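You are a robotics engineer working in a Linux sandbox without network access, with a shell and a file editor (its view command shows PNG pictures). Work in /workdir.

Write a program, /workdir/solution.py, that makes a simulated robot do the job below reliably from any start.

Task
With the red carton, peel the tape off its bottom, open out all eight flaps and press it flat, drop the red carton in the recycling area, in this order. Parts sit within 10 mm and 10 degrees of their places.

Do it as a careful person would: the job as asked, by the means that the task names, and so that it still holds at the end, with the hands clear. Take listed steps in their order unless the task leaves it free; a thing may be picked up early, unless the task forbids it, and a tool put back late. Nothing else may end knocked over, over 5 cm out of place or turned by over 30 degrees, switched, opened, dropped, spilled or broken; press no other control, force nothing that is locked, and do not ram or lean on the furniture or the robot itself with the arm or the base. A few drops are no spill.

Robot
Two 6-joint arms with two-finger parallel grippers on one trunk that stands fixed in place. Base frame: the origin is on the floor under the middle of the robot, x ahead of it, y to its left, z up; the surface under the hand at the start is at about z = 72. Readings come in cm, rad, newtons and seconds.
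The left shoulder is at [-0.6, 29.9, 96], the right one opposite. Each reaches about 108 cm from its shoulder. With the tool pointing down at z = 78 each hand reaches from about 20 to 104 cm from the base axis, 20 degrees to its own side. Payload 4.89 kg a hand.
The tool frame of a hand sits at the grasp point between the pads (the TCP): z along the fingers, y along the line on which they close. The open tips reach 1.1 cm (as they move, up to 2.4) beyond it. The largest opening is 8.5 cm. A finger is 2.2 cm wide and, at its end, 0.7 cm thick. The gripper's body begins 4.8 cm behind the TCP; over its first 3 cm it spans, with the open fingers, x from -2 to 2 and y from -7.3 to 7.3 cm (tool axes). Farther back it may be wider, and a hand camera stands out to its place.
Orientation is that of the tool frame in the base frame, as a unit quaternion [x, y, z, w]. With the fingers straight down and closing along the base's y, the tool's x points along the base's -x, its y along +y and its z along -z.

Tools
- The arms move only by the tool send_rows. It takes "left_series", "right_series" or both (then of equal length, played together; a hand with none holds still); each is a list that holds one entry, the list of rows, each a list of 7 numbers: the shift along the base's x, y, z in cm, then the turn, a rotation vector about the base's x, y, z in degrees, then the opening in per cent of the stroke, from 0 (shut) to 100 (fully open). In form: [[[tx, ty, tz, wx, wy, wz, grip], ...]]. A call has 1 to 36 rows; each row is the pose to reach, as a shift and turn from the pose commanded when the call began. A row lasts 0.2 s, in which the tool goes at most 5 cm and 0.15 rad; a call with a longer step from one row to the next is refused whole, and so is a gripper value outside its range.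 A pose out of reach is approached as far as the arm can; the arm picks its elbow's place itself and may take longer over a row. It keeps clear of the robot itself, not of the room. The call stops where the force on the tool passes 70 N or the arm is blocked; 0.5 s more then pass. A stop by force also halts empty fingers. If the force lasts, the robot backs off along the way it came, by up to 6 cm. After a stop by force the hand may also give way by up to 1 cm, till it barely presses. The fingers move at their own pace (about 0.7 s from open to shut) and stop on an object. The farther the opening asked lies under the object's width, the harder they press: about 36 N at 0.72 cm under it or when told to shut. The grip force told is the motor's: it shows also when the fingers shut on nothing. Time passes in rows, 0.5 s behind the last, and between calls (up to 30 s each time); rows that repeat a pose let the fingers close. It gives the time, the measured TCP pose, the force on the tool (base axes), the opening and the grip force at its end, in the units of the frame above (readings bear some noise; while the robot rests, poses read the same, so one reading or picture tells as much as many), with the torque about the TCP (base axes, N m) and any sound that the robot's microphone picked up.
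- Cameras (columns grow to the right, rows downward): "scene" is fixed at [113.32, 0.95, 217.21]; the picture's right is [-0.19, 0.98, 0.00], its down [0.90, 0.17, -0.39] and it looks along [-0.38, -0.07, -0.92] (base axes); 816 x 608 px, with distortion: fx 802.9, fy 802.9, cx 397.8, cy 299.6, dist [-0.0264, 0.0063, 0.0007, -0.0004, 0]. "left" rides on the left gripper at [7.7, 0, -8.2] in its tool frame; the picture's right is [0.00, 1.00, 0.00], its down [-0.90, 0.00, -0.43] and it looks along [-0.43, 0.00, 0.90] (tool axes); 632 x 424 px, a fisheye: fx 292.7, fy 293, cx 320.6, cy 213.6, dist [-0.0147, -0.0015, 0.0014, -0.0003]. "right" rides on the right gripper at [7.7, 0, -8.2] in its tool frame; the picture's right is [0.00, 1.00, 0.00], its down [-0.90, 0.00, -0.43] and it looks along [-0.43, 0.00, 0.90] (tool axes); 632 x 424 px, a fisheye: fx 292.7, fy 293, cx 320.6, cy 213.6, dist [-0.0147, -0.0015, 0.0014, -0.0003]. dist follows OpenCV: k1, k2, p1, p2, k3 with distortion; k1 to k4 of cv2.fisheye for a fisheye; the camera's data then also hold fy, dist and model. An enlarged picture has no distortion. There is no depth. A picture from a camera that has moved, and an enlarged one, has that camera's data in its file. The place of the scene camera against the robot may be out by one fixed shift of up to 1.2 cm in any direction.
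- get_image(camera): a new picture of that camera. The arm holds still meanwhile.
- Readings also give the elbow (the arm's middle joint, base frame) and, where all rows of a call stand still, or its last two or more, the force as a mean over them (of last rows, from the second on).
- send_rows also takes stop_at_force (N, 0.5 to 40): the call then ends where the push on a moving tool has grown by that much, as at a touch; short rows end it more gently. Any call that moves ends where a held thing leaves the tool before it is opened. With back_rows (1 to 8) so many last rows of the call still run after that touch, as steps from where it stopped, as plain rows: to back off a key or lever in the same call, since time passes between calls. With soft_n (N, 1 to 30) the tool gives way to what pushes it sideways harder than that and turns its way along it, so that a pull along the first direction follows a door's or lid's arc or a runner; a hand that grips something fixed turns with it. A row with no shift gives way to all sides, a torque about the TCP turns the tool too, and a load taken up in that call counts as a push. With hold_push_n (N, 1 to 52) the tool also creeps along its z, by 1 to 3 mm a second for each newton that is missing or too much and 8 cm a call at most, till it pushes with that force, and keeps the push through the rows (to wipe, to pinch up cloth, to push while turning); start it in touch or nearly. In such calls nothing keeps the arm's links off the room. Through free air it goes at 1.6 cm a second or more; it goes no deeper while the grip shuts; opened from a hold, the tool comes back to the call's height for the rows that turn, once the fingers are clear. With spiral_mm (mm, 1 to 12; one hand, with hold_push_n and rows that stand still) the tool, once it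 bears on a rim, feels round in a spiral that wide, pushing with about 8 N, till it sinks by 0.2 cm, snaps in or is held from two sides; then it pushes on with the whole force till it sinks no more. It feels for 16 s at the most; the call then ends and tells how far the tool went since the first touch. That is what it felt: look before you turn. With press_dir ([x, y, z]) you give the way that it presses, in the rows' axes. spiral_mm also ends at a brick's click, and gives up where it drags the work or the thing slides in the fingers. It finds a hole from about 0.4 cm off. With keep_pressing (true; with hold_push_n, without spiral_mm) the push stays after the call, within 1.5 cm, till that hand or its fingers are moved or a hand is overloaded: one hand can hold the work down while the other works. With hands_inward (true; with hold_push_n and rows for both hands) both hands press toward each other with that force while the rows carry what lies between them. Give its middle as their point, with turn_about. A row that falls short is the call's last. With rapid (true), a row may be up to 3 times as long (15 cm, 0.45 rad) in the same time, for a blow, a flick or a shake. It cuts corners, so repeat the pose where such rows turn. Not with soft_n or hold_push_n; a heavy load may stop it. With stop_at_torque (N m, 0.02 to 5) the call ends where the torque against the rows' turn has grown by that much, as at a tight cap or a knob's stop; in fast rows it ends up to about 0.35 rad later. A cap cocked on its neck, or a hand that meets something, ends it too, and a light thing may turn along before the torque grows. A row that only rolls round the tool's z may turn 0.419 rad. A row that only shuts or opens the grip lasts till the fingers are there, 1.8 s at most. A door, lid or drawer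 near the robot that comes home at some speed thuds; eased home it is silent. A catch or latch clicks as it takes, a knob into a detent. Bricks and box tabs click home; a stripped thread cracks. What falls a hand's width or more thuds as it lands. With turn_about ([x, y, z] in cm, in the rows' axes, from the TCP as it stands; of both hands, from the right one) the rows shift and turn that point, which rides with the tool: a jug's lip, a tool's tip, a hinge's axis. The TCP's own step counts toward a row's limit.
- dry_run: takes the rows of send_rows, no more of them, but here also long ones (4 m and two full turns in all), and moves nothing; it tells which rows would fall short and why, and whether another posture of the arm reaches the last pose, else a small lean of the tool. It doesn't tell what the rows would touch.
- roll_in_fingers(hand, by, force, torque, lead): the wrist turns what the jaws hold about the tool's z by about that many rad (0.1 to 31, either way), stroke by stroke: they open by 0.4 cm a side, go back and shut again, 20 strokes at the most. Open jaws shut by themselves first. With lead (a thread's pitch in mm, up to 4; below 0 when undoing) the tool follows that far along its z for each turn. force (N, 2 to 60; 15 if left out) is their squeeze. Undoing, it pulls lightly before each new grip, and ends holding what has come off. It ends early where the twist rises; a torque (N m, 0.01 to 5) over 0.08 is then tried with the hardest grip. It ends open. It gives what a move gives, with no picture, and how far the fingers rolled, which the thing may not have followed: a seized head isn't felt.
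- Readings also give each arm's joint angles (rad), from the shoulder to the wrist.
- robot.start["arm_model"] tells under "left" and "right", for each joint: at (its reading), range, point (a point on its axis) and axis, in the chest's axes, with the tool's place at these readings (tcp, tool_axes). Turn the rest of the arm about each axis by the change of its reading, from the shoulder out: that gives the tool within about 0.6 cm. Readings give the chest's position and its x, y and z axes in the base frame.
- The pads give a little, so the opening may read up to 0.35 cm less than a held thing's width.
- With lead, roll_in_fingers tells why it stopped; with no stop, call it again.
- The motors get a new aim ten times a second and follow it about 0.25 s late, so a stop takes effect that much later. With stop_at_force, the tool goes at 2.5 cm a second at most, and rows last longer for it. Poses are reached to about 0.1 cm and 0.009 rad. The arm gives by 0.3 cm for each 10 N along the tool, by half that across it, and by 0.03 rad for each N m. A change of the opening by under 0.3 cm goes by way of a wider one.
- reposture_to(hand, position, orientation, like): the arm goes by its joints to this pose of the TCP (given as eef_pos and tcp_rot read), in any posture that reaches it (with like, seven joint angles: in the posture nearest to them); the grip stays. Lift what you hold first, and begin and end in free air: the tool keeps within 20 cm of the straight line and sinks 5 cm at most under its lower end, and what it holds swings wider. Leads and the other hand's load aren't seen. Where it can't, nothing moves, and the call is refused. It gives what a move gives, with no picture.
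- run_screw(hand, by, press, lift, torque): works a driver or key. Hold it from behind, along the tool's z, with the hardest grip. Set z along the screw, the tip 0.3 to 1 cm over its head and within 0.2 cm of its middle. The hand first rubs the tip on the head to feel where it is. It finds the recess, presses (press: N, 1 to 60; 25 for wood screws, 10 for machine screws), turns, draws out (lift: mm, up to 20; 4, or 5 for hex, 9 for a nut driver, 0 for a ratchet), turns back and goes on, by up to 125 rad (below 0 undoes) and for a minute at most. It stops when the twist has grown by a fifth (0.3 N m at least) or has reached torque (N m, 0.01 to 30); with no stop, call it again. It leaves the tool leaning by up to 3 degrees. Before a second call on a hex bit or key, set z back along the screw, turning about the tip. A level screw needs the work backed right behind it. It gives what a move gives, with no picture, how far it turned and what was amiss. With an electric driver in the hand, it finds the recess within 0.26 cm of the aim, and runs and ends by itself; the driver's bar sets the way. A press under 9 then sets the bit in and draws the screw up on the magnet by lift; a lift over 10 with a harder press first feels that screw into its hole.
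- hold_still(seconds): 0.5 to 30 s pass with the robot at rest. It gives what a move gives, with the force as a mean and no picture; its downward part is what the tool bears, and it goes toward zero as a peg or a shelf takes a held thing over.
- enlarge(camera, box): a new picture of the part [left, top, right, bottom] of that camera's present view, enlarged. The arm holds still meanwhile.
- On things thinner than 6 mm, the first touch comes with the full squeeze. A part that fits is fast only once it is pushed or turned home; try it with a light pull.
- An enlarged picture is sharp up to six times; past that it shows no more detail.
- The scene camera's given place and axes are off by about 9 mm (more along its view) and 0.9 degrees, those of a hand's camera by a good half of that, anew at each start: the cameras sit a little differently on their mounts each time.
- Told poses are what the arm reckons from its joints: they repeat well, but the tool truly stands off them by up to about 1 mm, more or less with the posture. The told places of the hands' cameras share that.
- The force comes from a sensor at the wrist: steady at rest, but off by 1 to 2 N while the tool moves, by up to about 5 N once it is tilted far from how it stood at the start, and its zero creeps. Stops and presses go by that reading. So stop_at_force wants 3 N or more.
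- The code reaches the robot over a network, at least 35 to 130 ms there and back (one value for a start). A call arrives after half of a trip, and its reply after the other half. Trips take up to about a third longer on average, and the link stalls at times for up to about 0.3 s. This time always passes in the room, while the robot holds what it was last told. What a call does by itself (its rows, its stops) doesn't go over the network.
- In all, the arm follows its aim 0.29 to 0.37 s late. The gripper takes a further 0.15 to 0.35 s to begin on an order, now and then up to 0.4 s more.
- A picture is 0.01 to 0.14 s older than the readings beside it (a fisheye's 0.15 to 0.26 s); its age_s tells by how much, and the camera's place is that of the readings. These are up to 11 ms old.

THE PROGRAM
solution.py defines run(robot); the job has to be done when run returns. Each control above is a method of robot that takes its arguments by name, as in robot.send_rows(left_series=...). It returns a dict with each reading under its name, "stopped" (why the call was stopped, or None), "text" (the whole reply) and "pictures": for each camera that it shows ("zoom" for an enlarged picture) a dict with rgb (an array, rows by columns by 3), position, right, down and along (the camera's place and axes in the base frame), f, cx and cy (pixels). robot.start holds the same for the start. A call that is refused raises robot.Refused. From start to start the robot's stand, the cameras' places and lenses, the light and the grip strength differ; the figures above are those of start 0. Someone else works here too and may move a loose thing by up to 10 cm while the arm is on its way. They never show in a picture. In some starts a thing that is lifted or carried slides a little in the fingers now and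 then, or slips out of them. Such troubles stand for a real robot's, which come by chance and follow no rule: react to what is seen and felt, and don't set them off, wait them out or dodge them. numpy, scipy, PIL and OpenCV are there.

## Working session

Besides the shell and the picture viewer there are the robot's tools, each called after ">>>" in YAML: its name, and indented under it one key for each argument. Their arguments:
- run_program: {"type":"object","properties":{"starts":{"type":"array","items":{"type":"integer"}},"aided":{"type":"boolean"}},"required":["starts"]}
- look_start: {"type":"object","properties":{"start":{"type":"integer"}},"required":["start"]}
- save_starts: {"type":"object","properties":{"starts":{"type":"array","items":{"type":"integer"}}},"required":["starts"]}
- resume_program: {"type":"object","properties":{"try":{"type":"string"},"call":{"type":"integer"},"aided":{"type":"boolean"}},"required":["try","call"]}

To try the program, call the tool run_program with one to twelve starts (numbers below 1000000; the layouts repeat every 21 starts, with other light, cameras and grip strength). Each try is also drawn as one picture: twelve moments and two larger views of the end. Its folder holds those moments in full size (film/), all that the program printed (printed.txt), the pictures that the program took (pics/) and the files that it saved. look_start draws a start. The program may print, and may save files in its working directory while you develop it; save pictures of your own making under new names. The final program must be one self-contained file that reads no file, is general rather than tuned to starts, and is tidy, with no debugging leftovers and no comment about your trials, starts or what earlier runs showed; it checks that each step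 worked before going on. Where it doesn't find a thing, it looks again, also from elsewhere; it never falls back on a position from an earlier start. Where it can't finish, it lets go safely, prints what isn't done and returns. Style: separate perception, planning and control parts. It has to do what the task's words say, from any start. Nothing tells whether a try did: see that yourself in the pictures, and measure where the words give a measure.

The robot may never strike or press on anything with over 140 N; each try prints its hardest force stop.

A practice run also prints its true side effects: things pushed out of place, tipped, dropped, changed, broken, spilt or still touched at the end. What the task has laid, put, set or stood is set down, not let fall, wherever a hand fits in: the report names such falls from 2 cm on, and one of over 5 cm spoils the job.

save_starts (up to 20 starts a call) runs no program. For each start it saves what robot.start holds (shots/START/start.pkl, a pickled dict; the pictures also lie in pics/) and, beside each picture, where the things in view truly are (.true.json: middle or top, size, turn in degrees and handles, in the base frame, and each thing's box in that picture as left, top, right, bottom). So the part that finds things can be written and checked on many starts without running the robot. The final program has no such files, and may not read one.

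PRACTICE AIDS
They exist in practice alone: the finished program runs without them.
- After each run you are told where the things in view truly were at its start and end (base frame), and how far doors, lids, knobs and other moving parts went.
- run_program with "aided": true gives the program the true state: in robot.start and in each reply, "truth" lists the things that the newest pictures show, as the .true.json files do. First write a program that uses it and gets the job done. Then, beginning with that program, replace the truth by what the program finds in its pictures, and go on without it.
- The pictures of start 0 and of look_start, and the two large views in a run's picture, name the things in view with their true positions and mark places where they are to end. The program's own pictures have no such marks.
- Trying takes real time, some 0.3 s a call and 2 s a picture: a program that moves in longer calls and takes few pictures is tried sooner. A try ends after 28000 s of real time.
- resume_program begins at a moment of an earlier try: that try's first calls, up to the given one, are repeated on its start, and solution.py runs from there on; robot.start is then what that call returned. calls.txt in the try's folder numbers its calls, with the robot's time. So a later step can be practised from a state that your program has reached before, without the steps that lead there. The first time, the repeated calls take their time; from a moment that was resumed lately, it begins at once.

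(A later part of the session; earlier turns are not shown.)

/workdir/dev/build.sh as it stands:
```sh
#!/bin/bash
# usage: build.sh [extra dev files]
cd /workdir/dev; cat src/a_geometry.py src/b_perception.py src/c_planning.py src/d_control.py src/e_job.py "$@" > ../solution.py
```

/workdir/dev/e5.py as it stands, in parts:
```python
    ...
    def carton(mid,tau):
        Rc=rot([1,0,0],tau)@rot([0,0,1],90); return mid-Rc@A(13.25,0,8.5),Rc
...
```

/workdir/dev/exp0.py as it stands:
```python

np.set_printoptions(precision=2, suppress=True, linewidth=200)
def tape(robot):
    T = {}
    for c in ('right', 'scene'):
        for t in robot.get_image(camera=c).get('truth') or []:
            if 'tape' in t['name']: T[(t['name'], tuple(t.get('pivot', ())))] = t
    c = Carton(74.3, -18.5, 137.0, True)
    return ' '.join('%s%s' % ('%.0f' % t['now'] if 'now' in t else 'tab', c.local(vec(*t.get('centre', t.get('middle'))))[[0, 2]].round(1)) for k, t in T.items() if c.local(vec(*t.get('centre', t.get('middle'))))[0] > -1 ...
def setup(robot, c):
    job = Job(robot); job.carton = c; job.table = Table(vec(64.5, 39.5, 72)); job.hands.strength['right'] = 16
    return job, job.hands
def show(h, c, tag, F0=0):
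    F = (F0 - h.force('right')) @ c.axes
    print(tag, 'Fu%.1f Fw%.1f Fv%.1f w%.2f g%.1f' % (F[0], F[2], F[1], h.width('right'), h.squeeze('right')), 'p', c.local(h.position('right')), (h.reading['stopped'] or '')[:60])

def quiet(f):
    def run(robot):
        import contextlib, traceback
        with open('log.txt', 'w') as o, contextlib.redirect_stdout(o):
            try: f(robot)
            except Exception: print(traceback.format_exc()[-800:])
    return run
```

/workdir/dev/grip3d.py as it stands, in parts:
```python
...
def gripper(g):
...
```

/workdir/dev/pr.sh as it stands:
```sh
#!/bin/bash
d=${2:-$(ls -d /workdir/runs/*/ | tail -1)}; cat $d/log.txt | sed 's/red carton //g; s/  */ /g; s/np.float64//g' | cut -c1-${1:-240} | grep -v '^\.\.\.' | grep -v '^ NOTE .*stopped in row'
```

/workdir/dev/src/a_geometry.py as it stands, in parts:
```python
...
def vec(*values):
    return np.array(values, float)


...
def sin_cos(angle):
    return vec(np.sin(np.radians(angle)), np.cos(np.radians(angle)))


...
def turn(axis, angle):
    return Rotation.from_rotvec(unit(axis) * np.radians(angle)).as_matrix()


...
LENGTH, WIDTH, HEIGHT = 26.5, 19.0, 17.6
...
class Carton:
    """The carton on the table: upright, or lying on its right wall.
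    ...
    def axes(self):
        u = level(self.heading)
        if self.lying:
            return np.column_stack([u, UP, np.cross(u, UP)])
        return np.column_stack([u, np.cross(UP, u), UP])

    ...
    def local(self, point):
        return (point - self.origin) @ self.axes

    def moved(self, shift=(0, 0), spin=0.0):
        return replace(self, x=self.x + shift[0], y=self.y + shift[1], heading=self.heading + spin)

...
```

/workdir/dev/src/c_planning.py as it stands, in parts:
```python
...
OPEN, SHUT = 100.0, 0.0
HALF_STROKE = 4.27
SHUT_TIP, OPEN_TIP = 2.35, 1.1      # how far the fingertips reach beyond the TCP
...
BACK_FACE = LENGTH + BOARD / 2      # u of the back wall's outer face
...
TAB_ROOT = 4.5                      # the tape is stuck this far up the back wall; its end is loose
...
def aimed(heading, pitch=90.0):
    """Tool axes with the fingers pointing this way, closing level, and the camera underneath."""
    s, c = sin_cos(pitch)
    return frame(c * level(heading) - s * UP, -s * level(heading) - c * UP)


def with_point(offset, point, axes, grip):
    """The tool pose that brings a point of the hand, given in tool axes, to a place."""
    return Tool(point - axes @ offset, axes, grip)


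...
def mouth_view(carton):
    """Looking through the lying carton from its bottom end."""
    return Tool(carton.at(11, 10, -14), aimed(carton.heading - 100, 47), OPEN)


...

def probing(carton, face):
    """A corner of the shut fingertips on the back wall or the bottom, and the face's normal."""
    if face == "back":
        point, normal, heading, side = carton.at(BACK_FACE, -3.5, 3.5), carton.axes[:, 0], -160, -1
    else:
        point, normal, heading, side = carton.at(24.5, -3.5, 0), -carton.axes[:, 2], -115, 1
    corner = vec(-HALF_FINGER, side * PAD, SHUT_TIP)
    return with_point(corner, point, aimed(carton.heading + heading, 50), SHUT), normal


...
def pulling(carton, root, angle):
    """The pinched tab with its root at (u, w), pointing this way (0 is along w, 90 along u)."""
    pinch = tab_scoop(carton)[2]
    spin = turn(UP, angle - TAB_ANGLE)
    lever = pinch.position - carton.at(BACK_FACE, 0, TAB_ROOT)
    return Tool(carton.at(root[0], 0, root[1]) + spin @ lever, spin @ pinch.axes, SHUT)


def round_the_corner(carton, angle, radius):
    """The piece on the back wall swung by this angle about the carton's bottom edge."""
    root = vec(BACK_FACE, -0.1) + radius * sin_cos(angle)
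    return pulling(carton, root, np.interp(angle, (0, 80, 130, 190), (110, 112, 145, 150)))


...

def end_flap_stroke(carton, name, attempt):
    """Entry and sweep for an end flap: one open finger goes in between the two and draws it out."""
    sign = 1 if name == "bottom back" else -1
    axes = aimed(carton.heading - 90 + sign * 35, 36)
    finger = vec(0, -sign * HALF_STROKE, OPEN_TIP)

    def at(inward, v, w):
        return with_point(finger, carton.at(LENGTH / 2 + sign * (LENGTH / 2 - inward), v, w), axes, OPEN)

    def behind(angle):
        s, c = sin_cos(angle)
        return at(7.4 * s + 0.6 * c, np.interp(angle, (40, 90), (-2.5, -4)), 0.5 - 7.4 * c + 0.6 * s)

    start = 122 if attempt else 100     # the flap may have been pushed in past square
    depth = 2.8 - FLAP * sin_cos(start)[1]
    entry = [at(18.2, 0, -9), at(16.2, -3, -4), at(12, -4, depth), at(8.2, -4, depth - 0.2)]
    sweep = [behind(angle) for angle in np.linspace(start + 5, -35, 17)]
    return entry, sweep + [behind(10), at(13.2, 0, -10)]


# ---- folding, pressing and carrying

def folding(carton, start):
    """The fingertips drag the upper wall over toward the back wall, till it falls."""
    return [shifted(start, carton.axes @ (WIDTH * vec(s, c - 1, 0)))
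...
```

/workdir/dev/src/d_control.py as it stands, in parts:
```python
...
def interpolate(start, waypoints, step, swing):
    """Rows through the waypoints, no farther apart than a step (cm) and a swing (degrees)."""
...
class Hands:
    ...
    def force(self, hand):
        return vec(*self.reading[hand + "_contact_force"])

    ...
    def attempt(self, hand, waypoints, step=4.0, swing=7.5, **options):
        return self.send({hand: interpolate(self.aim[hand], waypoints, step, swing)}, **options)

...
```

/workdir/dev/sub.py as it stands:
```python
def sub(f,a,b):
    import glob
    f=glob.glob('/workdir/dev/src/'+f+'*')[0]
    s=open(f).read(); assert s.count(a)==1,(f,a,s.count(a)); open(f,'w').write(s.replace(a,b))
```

>>> resume_program:
  try: "035_start15"
  call: 96

```text
start 15: the program ran to its end; ended at 153 s after 0 calls; force stops 0; side effects: red box left is still touched; red box tape is still touched; red box tape was forced against its lock; picture: runs/038_start15/film.png
truly, at the start (base frame, cm): red carton middle [64.0, -21.0, 80.8], turned -87.0 degrees; recycling area top [93.5, 12.0, 72.0], turned -90.0 degrees; red carton top front flap middle [60.2, -21.2, 91.9], turned to -53.3 degrees (shut 90.0, open 0.0); red carton top right flap middle [77.5, -26.3, 92.4], turned to 51.2 degrees (shut 90.0, open 0.0); red carton top left flap middle [76.9, -12.9, 93.7], turned to 27.4 degrees (shut 90.0, open 0.0); red carton side panel middle [77.7, -30.0, 80.8], turned to -0.0 degrees (shut 0.0, open 88.0); red carton far side panel middle [76.8, -10.8, 80.8], turned to 0.0 degrees (shut 0.0, open 88.0); red carton bottom front flap middle [68.8, -20.8, 72.5], turned to 89.9 degrees (shut 90.0, open 0.0); red carton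 top back flap middle [92.7, -19.7, 93.3], turned to -28.7 degrees (shut 90.0, open 0.0); green-marked carton top front flap middle [93.2, -44.0, 95.6], turned to -1.0 degrees (shut 90.0, open 0.0)
truly, at the end (base frame, cm): red carton middle [84.1, -27.5, 81.8], turned -165.0 degrees; recycling area top [93.5, 12.0, 72.0], turned -90.0 degrees; red carton tape middle [59.1, -32.4, 81.8], turned 88.0 degrees; red carton tape length middle [60.4, -29.8, 81.8], turned to -65.9 degrees (shut 0.0, open 165.0); red carton far side panel middle [74.4, -18.5, 91.4], turned to -0.0 degrees (shut 0.0, open 88.0); red carton tape length middle [60.8, -25.6, 81.8], turned to 0.0 degrees (shut 0.0, open 165.0); red carton bottom left flap middle [68.5, -25.0, 86.7], turned to 88.7 degrees (shut 90.0, open 0.0); red carton end panel middle [64.6, -9.6, 81.8], turned to 0.0 degrees (shut 0.0, open 88.0); red carton top left flap middle [83.4, -8.7, 90.8], turned to 8.1 degrees (shut 90.0, open 0.0); red carton bottom right flap middle [68.5, -25.0, 76.9], turned to 88.7 degrees (shut 90.0, open 0.0); red carton tape length middle [71.1, -27.8, 81.8], turned to -2.9 degrees (shut 0.0, open 165.0); red carton bottom back flap middle [62.7, -18.7, 81.8], turned to 92.6 degrees (shut 90.0, open 0.0); red carton top back flap middle [71.3, 1.2, 81.8], turned to -29.4 degrees (shut 90.0, open 0.0); red carton side panel middle [74.4, -18.5, 72.1], turned to -0.0 degrees (shut 0.0, open 88.0); red carton top front flap middle [94.5, -22.1, 81.8], turned to -55.1 degrees (shut 90.0, open 0.0); green-marked carton middle [93.3, -44.0, 82.2], turned -94.0 degrees
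truly, parts that move: red carton top front flap turns from 90 (shut) to 0 (open) degrees: -53.3 at the start, -55.1 to -53.3 on the way, -55.1 at the end; red carton top right flap turns from 90 (shut) to 0 (open) degrees: 51.2 at the start, 51.2 to 51.2 on the way, 51.2 at the end; red carton top left flap turns from 90 (shut) to 0 (open) degrees: 27.4 at the start, 1.7 to 27.4 on the way, 8.1 at the end; red carton side panel turns from 0 (shut) to 88 (open) degrees: -0 at the start, -0 to -0 on the way, -0 at the end; red carton far side panel turns from 0 (shut) to 88 (open) degrees: 0 at the start, 0 to 0 on the way, -0 at the end; red carton bottom front flap turns from 90 (shut) to 0 (open) degrees: 89.9 at the start, 89.9 to 89.9 on the way, 89.9 at the end; red carton top back flap turns from 90 (shut) to 0 (open) degrees: -28.7 at the start, -29.5 to -28.7 on the way, -29.4 at the end; green-marked carton top front flap turns from 90 (shut) to 0 (open) degrees: -1 at the start, -1 to -1 on the way, -1 at the end
```

>>> resume_program:
  try: "035_start15"
  call: 89

```text
start 15: the program ran to its end; ended at 143 s after 0 calls; force stops 0; side effects: red box left is still touched; red box tape is still touched; red box tape was forced against its lock; picture: runs/039_start15/film.png
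truly, at the start (base frame, cm): red carton middle [64.0, -21.0, 80.8], turned -87.0 degrees; recycling area top [93.5, 12.0, 72.0], turned -90.0 degrees; red carton top front flap middle [60.2, -21.2, 91.9], turned to -53.3 degrees (shut 90.0, open 0.0); red carton top right flap middle [77.5, -26.3, 92.4], turned to 51.2 degrees (shut 90.0, open 0.0); red carton top left flap middle [76.9, -12.9, 93.7], turned to 27.4 degrees (shut 90.0, open 0.0); red carton side panel middle [77.7, -30.0, 80.8], turned to -0.0 degrees (shut 0.0, open 88.0); red carton far side panel middle [76.8, -10.8, 80.8], turned to 0.0 degrees (shut 0.0, open 88.0); red carton bottom front flap middle [68.8, -20.8, 72.5], turned to 89.9 degrees (shut 90.0, open 0.0); red carton top back flap middle [92.7, -19.7, 93.3], turned to -28.7 degrees (shut 90.0, open 0.0); green-marked carton top front flap middle [93.2, -44.0, 95.6], turned to -1.0 degrees (shut 90.0, open 0.0)
truly, at the end (base frame, cm): red carton middle [84.1, -27.5, 81.8], turned -178.0 degrees; recycling area top [93.5, 12.0, 72.0], turned -90.0 degrees; red carton tape middle [59.0, -32.7, 81.7], turned 88.0 degrees; red carton tape length middle [60.3, -30.0, 81.8], turned to -60.1 degrees (shut 0.0, open 165.0); red carton far side panel middle [74.4, -18.5, 91.4], turned to -0.0 degrees (shut 0.0, open 88.0); red carton tape length middle [60.7, -25.8, 81.8], turned to 0.0 degrees (shut 0.0, open 165.0); red carton bottom left flap middle [68.4, -25.0, 86.7], turned to 87.8 degrees (shut 90.0, open 0.0); red carton end panel middle [64.6, -9.6, 81.8], turned to -0.0 degrees (shut 0.0, open 88.0); red carton top left flap middle [83.5, -8.7, 91.2], turned to 3.4 degrees (shut 90.0, open 0.0); red carton tape length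 middle [71.0, -27.9, 81.8], turned to -4.9 degrees (shut 0.0, open 165.0); red carton bottom right flap middle [68.4, -25.0, 76.9], turned to 87.8 degrees (shut 90.0, open 0.0); red carton bottom back flap middle [62.7, -18.7, 81.8], turned to 92.7 degrees (shut 90.0, open 0.0); red carton top back flap middle [71.3, 1.2, 81.8], turned to -29.5 degrees (shut 90.0, open 0.0); red carton side panel middle [74.4, -18.5, 72.1], turned to 0.0 degrees (shut 0.0, open 88.0); red carton top front flap middle [94.4, -22.1, 81.8], turned to -55.1 degrees (shut 90.0, open 0.0); green-marked carton middle [93.3, -44.0, 82.2], turned -94.0 degrees
truly, parts that move: red carton top front flap turns from 90 (shut) to 0 (open) degrees: -53.3 at the start, -55.1 to -53.3 on the way, -55.1 at the end; red carton top right flap turns from 90 (shut) to 0 (open) degrees: 51.2 at the start, 51.2 to 51.2 on the way, 51.2 at the end; red carton top left flap turns from 90 (shut) to 0 (open) degrees: 27.4 at the start, 1.7 to 27.4 on the way, 3.4 at the end; red carton side panel turns from 0 (shut) to 88 (open) degrees: -0 at the start, -0 to -0 on the way, 0 at the end; red carton far side panel turns from 0 (shut) to 88 (open) degrees: 0 at the start, 0 to 0 on the way, -0 at the end; red carton bottom front flap turns from 90 (shut) to 0 (open) degrees: 89.9 at the start, 89.9 to 89.9 on the way, 89.9 at the end; red carton top back flap turns from 90 (shut) to 0 (open) degrees: -28.7 at the start, -29.5 to -28.7 on the way, -29.5 at the end; green-marked carton top front flap turns from 90 (shut) to 0 (open) degrees: -1 at the start, -1 to -1 on the way, -1 at the end
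```

```bash
cd /workdir/dev; ./pr.sh 200 ../runs/035_start15 | grep -E '^(s[0-9]|a190|a10 |regrip)'; ./pr.sh 200 ../runs/033_start15 | grep -E '^(s[14]\.|a190)'; awk '{printf "%s:%s:%s ", $1,$2,substr($4,1,4)}' ../runs/033_start15/calls.txt | cut -d' ' -f76-90
cat > exp.py <<'EOF'
@quiet
def run(robot):
    c = Carton(74.54, -18.48, 137.0, True); job, h = setup(robot, c); F0 = vec(0.2, -0.3, 0.3)
    h.aim['right'] = h.aim['right']._replace(grip=0)
    pull = lambda: ((F0 - h.force("right")) @ c.axes)[[0, 2]]
    for s in (4, 8, 12):
        angle = 188
        h.attempt('right', [pulling(c, vec(LENGTH - s, -0.4) + (TAB_ROOT + 0.8 + s) * sin_cos(angle), 150)], 0.8); show(h, c, 's%.1f A%.1f C%.1f' % (s, pull() @ sin_cos(150), pull() @ sin_cos(240)), F0); print(tape(robot))
EOF
./build.sh exp0.py exp.py
```

```text
a10 r4.65 A8.9 C-10.8 Fu13.5 Fw3.7 Fv-0.1 w0.09 g11.2 p [29. 0.32 2.98] 
regrip Fu-2.7 Fw-0.9 Fv-0.2 w0.03 g12.2 p [32.09 0.27 -0.16] 
regrip Fu-0.2 Fw0.2 Fv-0.3 w0.03 g12.5 p [30.67 0.33 -6.84] 
a190 r5.44 A0.5 C1.9 Fu-1.4 Fw-1.4 Fv-0.6 w0.03 g12.0 p [27.06 0.33 -7.52] 
s4.0 A2.4 C11.8 Fu-9.1 Fw-8.0 Fv-1.1 w0.20 g13.2 p [ 21.88 0.31 -10.5 ] 
s8.0 A3.3 C11.6 Fu-8.4 Fw-8.7 Fv-1.1 w0.20 g13.6 p [ 15.74 0.29 -13.95] 
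regrip Fu-2.0 Fw-1.8 Fv0.2 w0.03 g11.7 p [ 15.95 0.22 -13.68] 
s12.0 A4.4 C11.8 Fu-8.1 Fw-9.7 Fv-0.9 w0.24 g13.6 p [ 9.62 0.27 -17.41] 
s16.0 A5.1 C11.7 Fu-7.6 Fw-10.3 Fv-0.6 w0.24 g13.5 p [ 4.1 0.3 -21.07] 
regrip Fu-0.6 Fw0.3 Fv-0.1 w0.03 g11.2 p [ 4.31 0.17 -20.8 ] 
s20.0 A-0.7 C-0.3 Fu-0.1 Fw0.8 Fv-0.5 w0.00 g15.6 p [ 2.32 0.36 -22.38] stopped in row 5 (right hand): the held thing left the tool;
a190 r5.02 A1.8 C2.8 Fu-1.5 Fw-3.0 Fv-2.1 w0.03 g12.1 p [27.12 0.37 -7.17] 
s1.0 A6.6 C11.0 Fu-6.2 Fw-11.2 Fv-0.5 w0.09 g12.4 p [25.95 0.32 -7.64] 
s4.0 A4.8 C11.6 Fu-7.6 Fw-10.0 Fv-2.3 w0.09 g12.3 p [ 21.9 0.31 -10.49] 
76:115.1:send 77:116.5:send 78:117.8:send 79:119.2:send 80:120.5:send 81:121.8:send 82:123.2:send 83:123.3:get_ 84:123.3:get_ 85:124.5:send 86:126.1:send 87:127.6:send 88:129.2:send 89:130.7:send 90:132.2:send
```

>>> resume_program:
  try: "035_start15"
  call: 87
  aided: true

```text
start 15: the program ran to its end; ended at 145 s after 9 calls; force stops 0; side effects: red box left is still touched; picture: runs/040_start15/film.png
truly, at the start (base frame, cm): red carton middle [64.0, -21.0, 80.8], turned -87.0 degrees; recycling area top [93.5, 12.0, 72.0], turned -90.0 degrees; red carton top front flap middle [60.2, -21.2, 91.9], turned to -53.3 degrees (shut 90.0, open 0.0); red carton top right flap middle [77.5, -26.3, 92.4], turned to 51.2 degrees (shut 90.0, open 0.0); red carton top left flap middle [76.9, -12.9, 93.7], turned to 27.4 degrees (shut 90.0, open 0.0); red carton side panel middle [77.7, -30.0, 80.8], turned to -0.0 degrees (shut 0.0, open 88.0); red carton far side panel middle [76.8, -10.8, 80.8], turned to 0.0 degrees (shut 0.0, open 88.0); red carton bottom front flap middle [68.8, -20.8, 72.5], turned to 89.9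 degrees (shut 90.0, open 0.0); red carton top back flap middle [92.7, -19.7, 93.3], turned to -28.7 degrees (shut 90.0, open 0.0); green-marked carton top front flap middle [93.2, -44.0, 95.6], turned to -1.0 degrees (shut 90.0, open 0.0)
truly, at the end (base frame, cm): red carton middle [84.1, -27.5, 81.8], turned 164.0 degrees; recycling area top [93.5, 12.0, 72.0], turned -90.0 degrees; red carton tape middle [57.9, -34.7, 81.7], turned 176.0 degrees; red carton far side panel middle [74.4, -18.6, 91.4], turned to -0.0 degrees (shut 0.0, open 88.0); red carton tape length middle [57.9, -31.5, 81.7], turned to 39.1 degrees (shut 0.0, open 165.0); red carton tape length middle [59.6, -27.8, 81.7], turned to 25.7 degrees (shut 0.0, open 165.0); red carton bottom left flap middle [68.5, -24.9, 86.7], turned to 89.7 degrees (shut 90.0, open 0.0); red carton end panel middle [64.5, -9.7, 81.8], turned to 0.0 degrees (shut 0.0, open 88.0); red carton top left flap middle [83.4, -8.7, 91.0], turned to 5.1 degrees (shut 90.0, open 0.0); red carton bottom back flap middle [62.7, -18.7, 81.8], turned to 92.7 degrees (shut 90.0, open 0.0); red carton tape length middle [62.0, -24.8, 81.8], turned to -0.3 degrees (shut 0.0, open 165.0); red carton top back flap middle [71.3, 1.2, 81.8], turned to -29.5 degrees (shut 90.0, open 0.0); red carton bottom right flap middle [68.5, -24.9, 76.9], turned to 89.7 degrees (shut 90.0, open 0.0); red carton tape length middle [74.0, -30.3, 81.8], turned to 0.0 degrees (shut 0.0, open 165.0); red carton tape length middle [76.8, -32.9, 81.8], turned to -0.0 degrees (shut 0.0, open 165.0); red carton side panel middle [74.4, -18.6, 72.1], turned to -0.0 degrees (shut 0.0, open 88.0)
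truly, parts that move: red carton top front flap turns from 90 (shut) to 0 (open) degrees: -53.3 at the start, -55.1 to -53.3 on the way, -55.1 at the end; red carton top right flap turns from 90 (shut) to 0 (open) degrees: 51.2 at the start, 51.2 to 51.2 on the way, 51.2 at the end; red carton top left flap turns from 90 (shut) to 0 (open) degrees: 27.4 at the start, 1.7 to 27.4 on the way, 5.1 at the end; red carton side panel turns from 0 (shut) to 88 (open) degrees: -0 at the start, -0 to -0 on the way, -0 at the end; red carton far side panel turns from 0 (shut) to 88 (open) degrees: 0 at the start, 0 to 0 on the way, -0 at the end; red carton bottom front flap turns from 90 (shut) to 0 (open) degrees: 89.9 at the start, 89.9 to 89.9 on the way, 89.9 at the end; red carton top back flap turns from 90 (shut) to 0 (open) degrees: -28.7 at the start, -29.5 to -28.7 on the way, -29.5 at the end; green-marked carton top front flap turns from 90 (shut) to 0 (open) degrees: -1 at the start, -1 to -1 on the way, -1 at the end
```

```bash
cd /workdir/dev; ./pr.sh 200
```

```text
s4.0 A7.0 C11.8 Fu-6.7 Fw-12.0 Fv-1.3 w0.15 g13.8 p [ 22.72 0.32 -11.48] 
tab[21.7 -9.6] -48[22.1 -6.5] 31[22.8 -2.5] 6[17. -0.4] 3[ 1.6 -0.3]
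s8.0 A9.3 C11.2 Fu-5.0 Fw-13.6 Fv-1.4 w0.15 g13.5 p [ 18.08 0.27 -15.42] 
tab[ 17.1 -13.5] -41[ 17.2 -10.2] 0[18.6 -6.3] -5[ 9.3 -0.5]
s12.0 A-0.8 C0.0 Fu-0.4 Fw0.7 Fv-0.1 w0.00 g16.1 p [ 14.02 0.23 -19.1 ] stopped in row 8 (right hand): the held thing left the tool;
tab[ 14.2 -14.2] 39[ 16.4 -11.9] 26[17.7 -8. ] -0[17.9 -4.2] 0[ 5.4 -0. ] -0[ 1.6 -0. ]
```

```bash
cd /workdir/dev; ./pr.sh 100 ../runs/028_start12 | grep pull_tape | tail -8
cat > exp.py <<'EOF'
@quiet
def run(robot):
    c = Carton(68.76,-19.05,137.0, True); job, h = setup(robot, c); F0 = vec(-0.8, -0.6, 1.5)
    h.aim['right'] = h.aim['right']._replace(grip=0)
    pull = lambda: ((F0 - h.force("right")) @ c.axes)[[0, 2]]
    for s in (4, 8, 12, 16, 20):
        angle = np.interp(s, (0, 4), (190, 216))
        h.attempt('right', [pulling(c, vec(LENGTH - s, -0.4) + (TAB_ROOT + s) * sin_cos(angle), 150)], 0.8); show(h, c, 's%.1f A%.1f C%.1f' % (s, pull() @ sin_cos(150), pull() @ sin_cos(240)), F0); print(tape(robot))
EOF
./build.sh exp0.py exp.py
```

```text
66 t114 peel_tape/pull_tape r[ 47.26 -20.62 82.14] F[0.8 1.7 3.6] w0.03 g35 
67 t116 peel_tape/pull_tape r[ 47.92 -21.13 82.12] F[0.3 1.5 3.7] w0.03 g35 
68 t119 peel_tape/pull_tape r[ 49.91 -29. 82.11] F[ 2.8 13. 4.5] w0.03 g36 
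69 t122 peel_tape/pull_tape r[ 52.83 -37.53 82.1 ] F[ 1.4 12.3 4.5] w0.03 g35 
70 t125 peel_tape/pull_tape r[ 54.79 -45.69 82.11] F[ 1.7 12.3 3.5] w0.03 g35 
71 t128 peel_tape/pull_tape r[ 56.63 -54.17 82.11] F[0.3 1.9 3.5] w0.03 g34 
72 t131 peel_tape/pull_tape r[ 58.65 -62.29 82.17] F[-0.6 0.3 2.5] w0.03 g35 
73 t134 peel_tape/pull_tape r[ 60.55 -70.41 82.12] F[-0.5 0.3 2.4] w0.03 g35 
```

>>> resume_program:
  try: "028_start12"
  call: 67
  aided: true

```text
start 12: the program ran to its end; ended at 130 s after 15 calls; force stops 0; side effects: red box left is still touched; red box tape is still touched; picture: runs/041_start12/film.png
truly, at the start (base frame, cm): red carton middle [59.0, -21.0, 80.8], turned -87.0 degrees; recycling area top [88.5, 12.0, 72.0], turned -90.0 degrees; red carton top front flap middle [55.2, -21.2, 91.9], turned to -53.3 degrees (shut 90.0, open 0.0); red carton top right flap middle [72.5, -26.3, 92.4], turned to 51.2 degrees (shut 90.0, open 0.0); green-marked carton top front flap middle [88.3, -43.9, 95.6], turned to -1.0 degrees (shut 90.0, open 0.0); red carton side panel middle [72.7, -30.0, 80.8], turned to -0.0 degrees (shut 0.0, open 88.0); foil-lined carton top front flap middle [88.4, -60.5, 90.6], turned to -35.0 degrees (shut 90.0, open 0.0); red carton top left flap middle [71.9, -12.9, 93.7], turned to 27.4 degrees (shut 90.0, open 0.0); green-marked carton middle [88.3, -43.9, 82.2], turned -93.0 degrees
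truly, at the end (base frame, cm): red carton middle [78.3, -28.2, 81.8], turned 148.0 degrees; recycling area top [88.5, 12.0, 72.0], turned -90.0 degrees; red carton tape middle [63.2, -55.0, 81.7], turned 88.0 degrees; red carton tape length middle [64.5, -52.4, 81.8], turned to -69.8 degrees (shut 0.0, open 165.0); red carton far side panel middle [68.6, -19.2, 91.4], turned to -0.1 degrees (shut 0.0, open 88.0); red carton tape length middle [64.7, -48.3, 81.8], turned to -0.0 degrees (shut 0.0, open 165.0); red carton tape length middle [64.9, -44.4, 81.8], turned to 0.0 degrees (shut 0.0, open 165.0); red carton end panel middle [58.8, -10.2, 81.8], turned to 0.1 degrees (shut 0.0, open 88.0); red carton bottom left flap middle [62.5, -25.7, 86.7], turned to 86.6 degrees (shut 90.0, open 0.0); red carton top left flap middle [77.7, -9.4, 92.0], turned to -6.5 degrees (shut 90.0, open 0.0); red carton bottom back flap middle [56.8, -19.5, 81.8], turned to 90.3 degrees (shut 90.0, open 0.0); red carton tape length middle [65.1, -40.6, 81.8], turned to -0.0 degrees (shut 0.0, open 165.0); red carton tape length middle [65.3, -36.8, 81.8], turned to 0.0 degrees (shut 0.0, open 165.0); red carton top back flap middle [65.7, 0.5, 81.8], turned to -29.5 degrees (shut 90.0, open 0.0); red carton bottom right flap middle [62.5, -25.7, 76.9], turned to 86.6 degrees (shut 90.0, open 0.0); red carton bottom front flap middle [69.2, -31.0, 81.8], turned to 90.5 degrees (shut 90.0, open 0.0)
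truly, parts that move: red carton top front flap turns from 90 (shut) to 0 (open) degrees: -53.3 at the start, -56 to -53.3 on the way, -55.5 at the end; red carton top right flap turns from 90 (shut) to 0 (open) degrees: 51.2 at the start, 49 to 51.6 on the way, 49 at the end; green-marked carton top front flap turns from 90 (shut) to 0 (open) degrees: -1 at the start, -1 to -1 on the way, -1 at the end; red carton side panel turns from 0 (shut) to 88 (open) degrees: -0 at the start, -0 to -0 on the way, 0 at the end; foil-lined carton top front flap turns from 90 (shut) to 0 (open) degrees: -35 at the start, -35 to -35 on the way, -35 at the end; red carton top left flap turns from 90 (shut) to 0 (open) degrees: 27.4 at the start, -89.7 to 27.4 on the way, -6.5 at the end; red carton far side panel turns from 0 (shut) to 88 (open) degrees: 0 at the start, -0.1 to 0 on the way, -0.1 at the end; red carton top back flap turns from 90 (shut) to 0 (open) degrees: -28.7 at the start, -30.1 to -28.7 on the way, -29.5 at the end
```

```bash
cd /workdir/dev; ./pr.sh 200
```

```text
s4.0 A2.9 C11.5 Fu-8.5 Fw-8.2 Fv-3.0 w0.03 g35.5 p [19. 0.35 -9.24] 
-77[23.2 -9.7] 21[25.7 -6.5] -4[16.9 -4.7] 4[13.1 -4.7] -3[ 9.3 -4.7] 3[ 5.4 -4.7] 5[20.8 -4.7] 114[24.7 -4.7]
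s8.0 A2.1 C5.8 Fu-4.0 Fw-4.7 Fv-2.0 w0.03 g35.1 p [ 12.53 0.34 -12.6 ] 
-69[ 16.3 -13. ] 0[19.1 -9.7] -0[21.5 -6.7] 4[16.9 -4.7] 5[13.1 -4.7] 123[20.7 -5. ] -4[ 9.3 -4.7]
s12.0 A2.8 C7.2 Fu-4.8 Fw-6.0 Fv-2.0 w0.03 g35.5 p [ 6.21 0.35 -15.76] 
-69[ 10.1 -16.1] -0[ 12.7 -12.9] 0[15.2 -9.9] -0[17.6 -6.9] 6[ 9.3 -4.8] 5[13.2 -4.8] -6[ 5.4 -4.8] 121[16.9 -5.2] -0[17.6 -6.9]
s16.0 A3.1 C8.6 Fu-5.8 Fw-7.0 Fv-1.5 w0.03 g35.1 p [ -0.22 0.32 -18.96] 
-69[ 3.7 -19.3] 0[ 6.4 -16.1] -0[ 8.8 -13.1] -0[ 11.3 -10.2] 8[ 5.5 -5. ] -0[13.7 -7.2] 6[ 9.3 -5. ] 120[13.1 -5.4] tab[ 2.9 -22.1] 0[ 8.9 -13.2]
s20.0 A1.5 C4.2 Fu-2.9 Fw-3.4 Fv-2.2 w0.03 g35.0 p [ -6.64 0.28 -22.34] 
tab[ -3.5 -25.5] -70[ -2.7 -22.7] 0[ -0.1 -19.5] -0[ 2.5 -16.6] 0[ 4.9 -13.6] 0[ 7.4 -10.7] -70[ -2.7 -22.7]
```

```bash
cd /workdir/dev; cat > flapsim.py <<'EOF'
import fk,grip3d,numpy as np
g=fk.g; vec=g.vec
_P={}
def pts(grip):
    k=round(grip)
    if k not in _P:
        G=grip3d.gripper(k); P=np.vstack(list(G.values()))
        _,i=np.unique(np.round(P/0.3),axis=0,return_index=True); _P[k]=P[np.sort(i)]
    return _P[k]
def sim(true,way,start,flaps):
    """flaps: {'F':a,'B':a}; returns final angles, jam, min wall clearance"""
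    a=dict(flaps); lo=dict(flaps); jam=0; wall=9; low=9; up=0
    for t in g.interpolate(start,way,0.25,1.5):
        Q=true.local(t.position+pts(t.grip)@t.axes.T); u,v,w=Q.T
        for l,h in(((26.35,-9.8,.55),(26.65,9.8,17.05)),((-.15,-9.8,.55),(.15,9.8,17.05)),((0,9.5,.2),(26.5,9.8,17.4)),((0,-9.8,.2),(26.5,-9.5,17.4))):
            wall=min(wall,np.linalg.norm(Q-np.clip(Q,l,h),axis=1).min())
        low=min(low,v.min()+9.8)
        for f,x in(('F',u),('B',26.5-u)):
            y=.5-w; r=np.hypot(x,y); m=(abs(v)<9.35)&(r<9.5)&(r>0.3)
            if not m.any(): continue
            th=np.degrees(np.arctan2(x[m],y[m])); th=np.where(th<-120,th+360,th); half=np.degrees(0.17/r[m])+1.2
            d=th-a[f]; hit=abs(d)<half
            if not hit.any(): continue
            best=None
            for da in sorted(np.arange(-16,16.1,.5),key=abs):
                if not (abs(d-da)<half).any(): best=da; break
            if best is None: jam+=1
            else: a[f]+=best; lo[f]=min(lo[f],a[f])
    return a,jam,wall,low
def table(stroke,name,errs,angles,other=95):
    true=g.Carton(70,-18,137,True); f='F' if 'front' in name else 'B'; o='B' if f=='F' else 'F'
    for a0 in angles:
        row=[]
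        for eu,ew in errs:
            m=true.moved(true.axes[:2,0]*eu+true.axes[:2,2]*ew); e,s=stroke(m,name)
            a,jam,wall,low=sim(true,e+s[:8],g.mouth_view(m),{f:a0,o:other if f=='F' else -5})
            row.append('%4.0f/%-3.0f%s%s'%(a[f],a[o],'J' if jam>2 else ' ','W' if wall<0.05 else ' '))
        print(a0,*row,'low %.1f'%low)
ERRS=[(0,0),(0,.5),(0,1.1),(0,-.5),(0,-1.1),(.7,0),(-.7,0)]
if __name__=='__main__':
    print(ERRS)
    for att in (0,1):
        print('attempt',att); table(lambda c,n:g.end_flap_stroke(c,n,att),'bottom front',ERRS,(90,103,116,130))
EOF
time python3 flapsim.py
```

```text
[(0, 0), (0, 0.5), (0, 1.1), (0, -0.5), (0, -1.1), (0.7, 0), (-0.7, 0)]
attempt 0
90  110/104J   114/106J   138/108    105/102J   106/98 J    46/108J   114/98 J  low 2.8
103  114/104J   118/106J   138/108    113/102J   107/98 J   112/108J   114/98 J  low 2.8
116  122/104    118/106J   138/108    119/102    116/98     119/108    124/98    low 2.8
130  130/104    130/106    138/108    130/102    130/98     130/108    130/98    low 2.8
attempt 1
90  210/116JW  210/118JW  215/120JW  210/114JW  214/112JW  202/121JW  214/112JW low 2.8
103  210/116JW  210/118JW  215/120JW  210/114JW  214/112JW  202/121JW  214/112JW low 2.8
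116  210/116JW  210/118JW  215/120JW  210/114JW  214/112JW  202/121JW  214/112JW low 2.8
130  210/116JW  210/118JW  215/120JW  210/114JW  214/112JW  202/121JW  214/112JW low 2.8
real	0m8.329s
user	0m8.015s
sys	0m0.122s
```

```bash
cd /workdir/dev; cat > t.py <<'EOF'
from flapsim import *
true=g.Carton(70,-18,137,True)
e,s=g.end_flap_stroke(true,'bottom front',0)
G=grip3d.gripper(100)
for t in e[1:]+s[:6]:
    o=[]
    for n,P in G.items():
        u,v,w=true.local(t.position+P@t.axes.T).T; y=.5-w; r=np.hypot(u,y); m=(abs(v)<9.35)&(r<9.5)
        if m.any():
            th=np.degrees(np.arctan2(u[m],y[m])); o.append('%s %.0f..%.0f r%.1f-%.1f'%(n,th.min(),th.max(),r[m].min(),r[m].max()))
    print(' | '.join(o))
EOF
python3 t.py
```

```text
pad- 56..85 r4.1-8.1 | fol- 38..63 r6.2-9.0 | coup- 38..47 r7.1-9.5 | spr- 51..68 r6.8-9.5
pad+ 104..119 r8.9-9.5 | pad- 14..53 r1.0-5.3 | fol- 5..34 r3.8-7.5 | coup- 6..28 r5.4-9.5 | spr+ 70..90 r9.1-9.5 | spr- 25..62 r4.0-9.5 | base 37..77 r7.0-9.5
pad+ 87..115 r7.3-9.5 | pad- -23..21 r1.9-6.0 | fol+ 89..99 r8.7-9.5 | fol- -6..19 r4.6-8.5 | coup- -5..16 r6.4-9.5 | spr+ 59..95 r8.2-9.5 | spr- 7..50 r4.6-9.5 | base 25..74 r7.0-9.5
pad+ 81..107 r7.2-9.5 | pad- -11..20 r3.0-7.1 | fol+ 85..91 r8.9-9.5 | fol- -3..19 r5.7-9.4 | coup- -2..13 r7.5-9.5 | spr+ 56..88 r8.7-9.5 | spr- 8..45 r5.7-9.5 | base 24..65 r8.0-9.5
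pad+ 76..99 r7.1-9.5 | pad- -7..18 r4.1-8.2 | fol+ 80..84 r9.2-9.5 | fol- -2..17 r6.8-9.5 | coup- -1..8 r8.7-9.5 | spr+ 63..81 r9.0-9.5 | spr- 8..39 r6.8-9.5 | base 29..50 r9.0-9.5
pad+ 71..91 r7.0-9.5 | pad- -6..16 r5.2-9.3 | fol+ 75..75 r9.3-9.3 | fol- 1..13 r7.9-9.5 | spr+ 71..74 r9.2-9.5 | spr- 7..28 r7.9-9.5
pad+ 65..82 r6.9-9.5 | pad- -7..11 r6.3-9.5 | fol+ 68..68 r9.5-9.5 | fol- 3..8 r9.0-9.5 | spr+ 65..65 r9.4-9.4 | spr- 8..14 r9.0-9.5
pad+ 59..73 r6.9-9.5 | pad- -8..5 r7.4-9.5
```

```bash
cd /workdir/dev; nproc; cat > t.py <<'EOF'
from flapsim import *
import cv2
def shape(grip,pitch,v,roll=0):
    R=g.aimed(0,pitch)@g.turn(vec(0,0,1),roll); tip=np.interp(grip,(0,50,100),(2.35,2.1,1.1))
    P=np.vstack(list(grip3d.gripper(grip).values()))-vec(0,0,tip); Q=P@R.T; Q=Q[Q[:,2]+v<9.35]
    return Q[:,:2],Q[:,2].min()+v
im=np.full((600,1500,3),255,np.uint8)
for k,(gr,pi,v,ro) in enumerate([(100,36,-4,0),(100,20,-1,0),(55,36,-4,0),(0,36,-4,0),(0,36,-2,90)]):
    Q,lo=shape(gr,pi,v,ro); print(lo)
    for x in range(0,600,20): cv2.line(im,(k*300,x),(k*300+300,x),(235,235,235))
    for q in Q: cv2.circle(im,(int(k*300+150-q[1]*18),int(40-q[0]*18)),3,(0,0,0),-1)
cv2.imwrite('/workdir/v/m.jpg',im)
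EOF
python3 t.py
```

```text
2
-6.968847251409462
-7.276251232020262
-6.439840524346237
-6.234115686043872
-2.600377738708162
```

View /workdir/v/m.jpg

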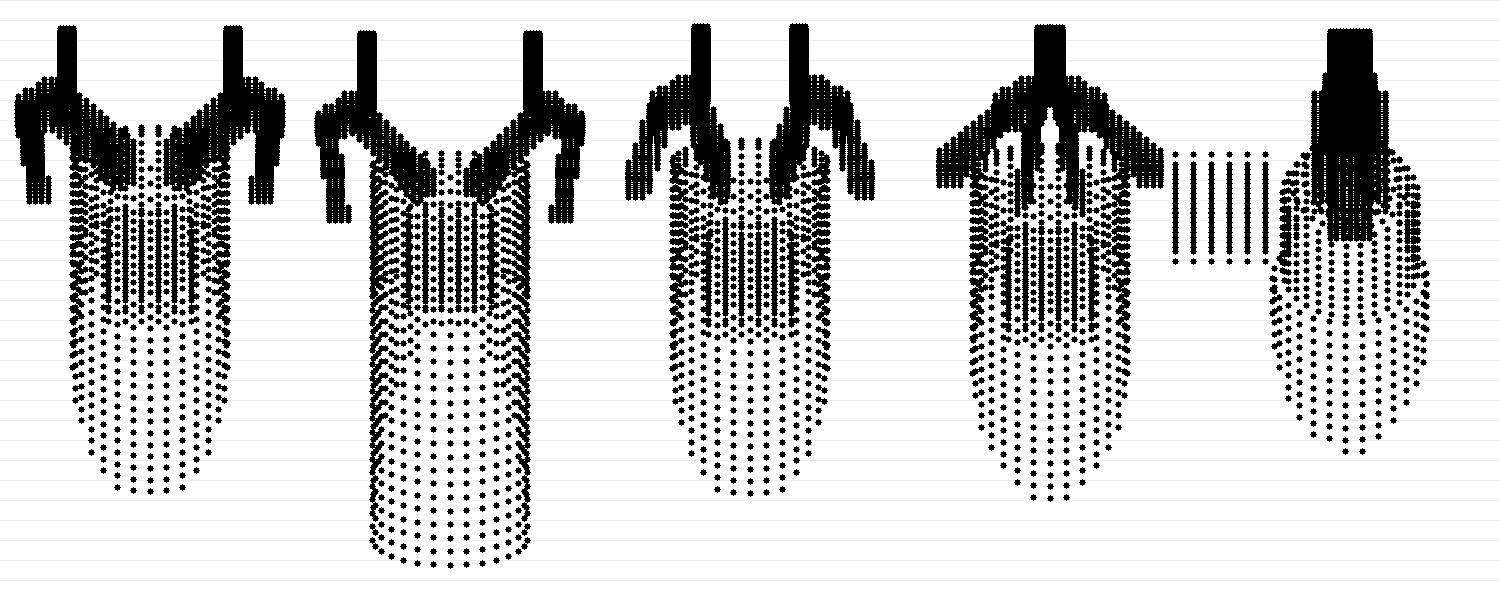

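```bash
cd /workdir/dev; cat > flap2d.py <<'EOF'
import fk,grip3d,numpy as np,cv2,sys
g=fk.g; vec=g.vec
def shape(grip,pitch,v):
    """outline points (forward, left) relative to the left fingertip's inner face"""
    R=g.aimed(0,pitch); tip=np.interp(grip,(0,50,100),(2.35,2.1,1.1)); G=grip3d.gripper(grip)
    P=np.vstack(list(G.values()))-vec(0,G['pad+'][:,1].min(),tip); Q=P@R.T; Q=Q[Q[:,2]+v<9.35][:,:2]
    im=np.zeros((400,400),np.uint8); I=np.round(Q*10+(330,200)).astype(int); im[I[:,1],I[:,0]]=1
    im=cv2.morphologyEx(im,cv2.MORPH_CLOSE,cv2.getStructuringElement(cv2.MORPH_ELLIPSE,(11,11)))
    c=np.vstack([c[:,0] for c in cv2.findContours(im,cv2.RETR_EXTERNAL,cv2.CHAIN_APPROX_NONE)[0]])[::2]
    return (c-(330,200))/10.
DA=np.array(sorted(np.arange(-12,12.1,.5),key=abs))
def dense(W):
    o=[W[0]]
    for a,b in zip(W,W[1:]):
        n=int(max(np.hypot(*(b-a)[:2])/0.3,abs(b-a)[2]/1.5))+1; o+=[a+(b-a)*k/n for k in range(1,n+1)]
    return np.array(o)
def sim(S,W,e,a0,b0,L=9.5):
    """W rows: (inward, w, slant)"""
    D=dense(W); s,c=np.sin(np.radians(D[:,2:])),np.cos(np.radians(D[:,2:]))
    U=D[:,:1]+e[0]-s*S[:,0]+c*S[:,1]; Wd=D[:,1:2]+e[1]+c*S[:,0]+s*S[:,1]
    wall=((Wd>.4)&((U<.25)|(U>26.25))&(U>-.5)&(U<27)).any(1).sum()
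    out=[]; jam=0
    for x,a in((U,a0),(26.5-U,b0)):
        y=.5-Wd; r=np.hypot(x,y); th=np.degrees(np.arctan2(x,y)); th=np.where(th<-120,th+360,th); half=np.degrees(.17/np.maximum(r,.3))+.8
        ins=r<L; hi=a
        for k in np.where(ins.any(1))[0]:
            m=ins[k]; d=th[k,m]-a; h=half[k,m]
            if not (abs(d)<h).any(): continue
            ok=~(abs(d[None]-DA[:,None])<h).any(1)
            if ok.any(): a+=DA[ok.argmax()]; hi=max(hi,a)
            else: jam+=1
        out.append(a)
    return out[0],out[1],jam,wall
def polar(r,a,sl): s,c=g.sin_cos(a); return vec(r*s,.5-r*c,sl)
def path(p):
    u0,s0,u1,w1,s1,r2,a2,s2,r3,s3,r4=p
    W=[vec(u0+2,-9,35),vec(u0,-3,s0),vec(u1,w1,s1)]
    for a in np.linspace(a2,40,10): W.append(polar(np.interp(a,(40,80,a2),(r4,r3,r2)),a,np.interp(a,(40,80,a2),(35,s3,s2))))
    return np.array(W)
ERRS=[(0,0),(0,.8),(0,-.8),(.8,0),(-.8,0),(.6,.6),(-.6,-.6)]
def score(S,p,angles=(90,104,118),show=False,b0=95):
    W=path(p); tot=0
    for a0 in angles:
        row=[]
        for e in ERRS:
            a,b,j,w=sim(S,W,e,a0,b0); tot+=(a>60)*1+min(j,5)*.1+min(w,3)*.2+max(b-104,0)*.02
            row.append('%4.0f/%-3.0f%s%s'%(a,b,'J%d'%j if j else '  ','W' if w else ' '))
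        if show: print(a0,*row)
    return tot
if __name__=='__main__':
    grip,pitch,v,smax=map(float,sys.argv[1:5]); S=shape(grip,pitch,v); rng=np.random.default_rng(0)
    lo=vec(11,20,8,2,20,7,100,20,7,20,7); hi=vec(22,smax,14,8,smax,9.3,140,smax,9,smax,8.5)
    mu=(lo+hi)/2; sd=(hi-lo)/3.5; best=(1e9,mu)
    for it in range(9):
        X=np.clip(mu+sd*rng.normal(size=(50,len(mu))),lo,hi); sc=np.array([score(S,x) for x in X]); o=np.argsort(sc)[:8]
        if sc[o[0]]<best[0]: best=(sc[o[0]],X[o[0]])
        mu=X[o].mean(0); sd=.6*X[o].std(0)+.4*sd
    print(sys.argv[1:],'%.1f'%best[0],np.round(best[1],1).tolist()); score(S,best[1],(90,104,118,130),True)
EOF
export OMP_NUM_THREADS=1; time (python3 flap2d.py 100 36 -4 50 & python3 flap2d.py 100 36 -4 70; wait;  python3 flap2d.py 0 36 -4 70 & python3 flap2d.py 100 24 -2 55; wait)
```

```text
['100', '36', '-4', '50'] 4.0 [16.0, 28.6, 11.0, 4.2, 34.0, 9.2, 118.1, 46.9, 8.2, 42.1, 8.3]
90   38/95       40/98       34/95       42/100      33/95       42/102      32/95    
104   38/95       40/98       34/95       42/100      33/95       42/102      32/95    
118   38/95       40/98      120/95      118/100      33/95      118/102     124/95    
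130  130/95      130/98      130/95      130/100     130/95      130/102     130/95    
['100', '36', '-4', '70'] 0.0 [13.5, 39.3, 9.5, 5.5, 41.9, 8.9, 122.0, 57.0, 8.5, 56.7, 7.8]
90   37/95       40/98       34/95       41/102      32/95       42/104      32/95    
104   37/95       40/98       34/95       41/102      32/95       42/104      32/95    
118   37/95       40/98       34/95       41/102      32/95       42/104      32/95    
130  130/95      132/98      130/95      130/102     132/95      130/104     130/95    
['0', '36', '-4', '70'] 11.3 [15.8, 34.3, 11.0, 3.5, 26.5, 9.3, 100.0, 49.6, 8.7, 70.0, 7.3]
90   27/106      27/112      28/102      36/108      22/104J9    31/112      25/102   
104   27/106      27/112     104/102     104/108      22/104J9    31/112      25/102   
118  118/106     118/112     118/102     118/108     118/104     118/112     118/102   
130  130/106     130/112     130/102     130/108     130/104     130/112     130/102   
['100', '24', '-2', '55'] 0.7 [12.9, 43.7, 11.1, 5.7, 36.0, 8.9, 123.7, 51.4, 8.1, 43.9, 7.9]
90   37/102      40/106      34/98       41/108      33/95       42/110      32/95    
104   37/102      40/106      34/98       41/108      33/95       42/110      32/95    
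118   37/102      40/106      34/98       41/108      33/95       42/110      32/95    
130  130/102     132/106     130/98      130/108     132/95      130/110     130/95    
real	1m44.952s
user	2m28.918s
sys	0m28.568s
```

```bash
cd /workdir/dev; python3 - <<'EOF'
from sub import sub
import re
s=open('src/c_planning.py').read()
a=s.index('def end_flap_stroke'); b=s.index('# ---- folding, pressing')
s=s[:a]+'''def end_flap_stroke(carton, name, attempt):
    """Entry and sweep for an end flap: one open finger goes in between the two and draws it out.

    The hand slants so that its other finger stays outside, even if the flap was pushed in.
    """
    sign = 1 if name == "bottom back" else -1
    finger = vec(0, -sign * HALF_STROKE, OPEN_TIP)
    deeper = (0, 0.8, -0.8, 1.6, 0)[attempt]

    def at(inward, v, w, slant=35):
        point = carton.at(LENGTH / 2 + sign * (LENGTH / 2 - inward), v, w + deeper)
        return with_point(finger, point, aimed(carton.heading - 90 + sign * slant, 36), OPEN)

    def behind(angle):
        radius, v, slant = (np.interp(angle, (40, 80, 122), values)
                            for values in ((7.5, 8.3, 8.8), (-2.5, -4, -4), (35, 55, 55)))
        s, c = sin_cos(angle)
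        return at(radius * s, v, 0.5 - radius * c, slant)

    entry = [at(17, 0, -9), at(13.5, -3, -3, 39), at(9.6, -4, 5.4, 42), behind(122)]
    return entry, [behind(angle) for angle in np.linspace(112, -30, 17)] + [behind(15), at(13.2, 0, -10)]


'''+s[b:]
open('src/c_planning.py','w').write(s)
sub('c','''def probing(carton, face):
    """A corner of the shut fingertips on the back wall or the bottom, and the face's normal."""
    if face == "back":
        point, normal, heading, side = carton.at(BACK_FACE, -3.5, 3.5), carton.axes[:, 0], -160, -1
    else:
        point, normal, heading, side = carton.at(24.5, -3.5, 0), -carton.axes[:, 2], -115, 1
''','''def probing(carton, u):
    """A corner of the shut fingertips on the bottom at u, or on the back wall, and that face's normal."""
    if u == BACK_FACE:
        point, normal, heading, side = carton.at(u, -3.5, 3.5), carton.axes[:, 0], -160, -1
    else:
        point, normal, heading, side = carton.at(u, -3.5, 0), -carton.axes[:, 2], -115, 1
''')
sub('c','np.interp(angle, (0, 80, 130, 190), (110, 112, 145, 150)))','np.interp(angle, (0, 50, 190), (120, 145, 150)))')
EOF
sed -i 's/for att in (0,1)/for att in (0,)/; s/s\[:8\]/s[:9]/' flapsim.py; python3 flapsim.py
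```

```text
[(0, 0), (0, 0.5), (0, 1.1), (0, -0.5), (0, -1.1), (0.7, 0), (-0.7, 0)]
attempt 0
90   38/95      39/98      42/100     36/95      34/95      41/100     34/95 J  low 2.8
103   38/95      39/98      42/100     36/95      34/95      41/100     34/95 J  low 2.8
116   38/95      39/98      42/100     36/95     124/95      41/100     34/95 J  low 2.8
130  130/95     132/98      42/100    130/95     130/95     130/100    133/95    low 2.8
```

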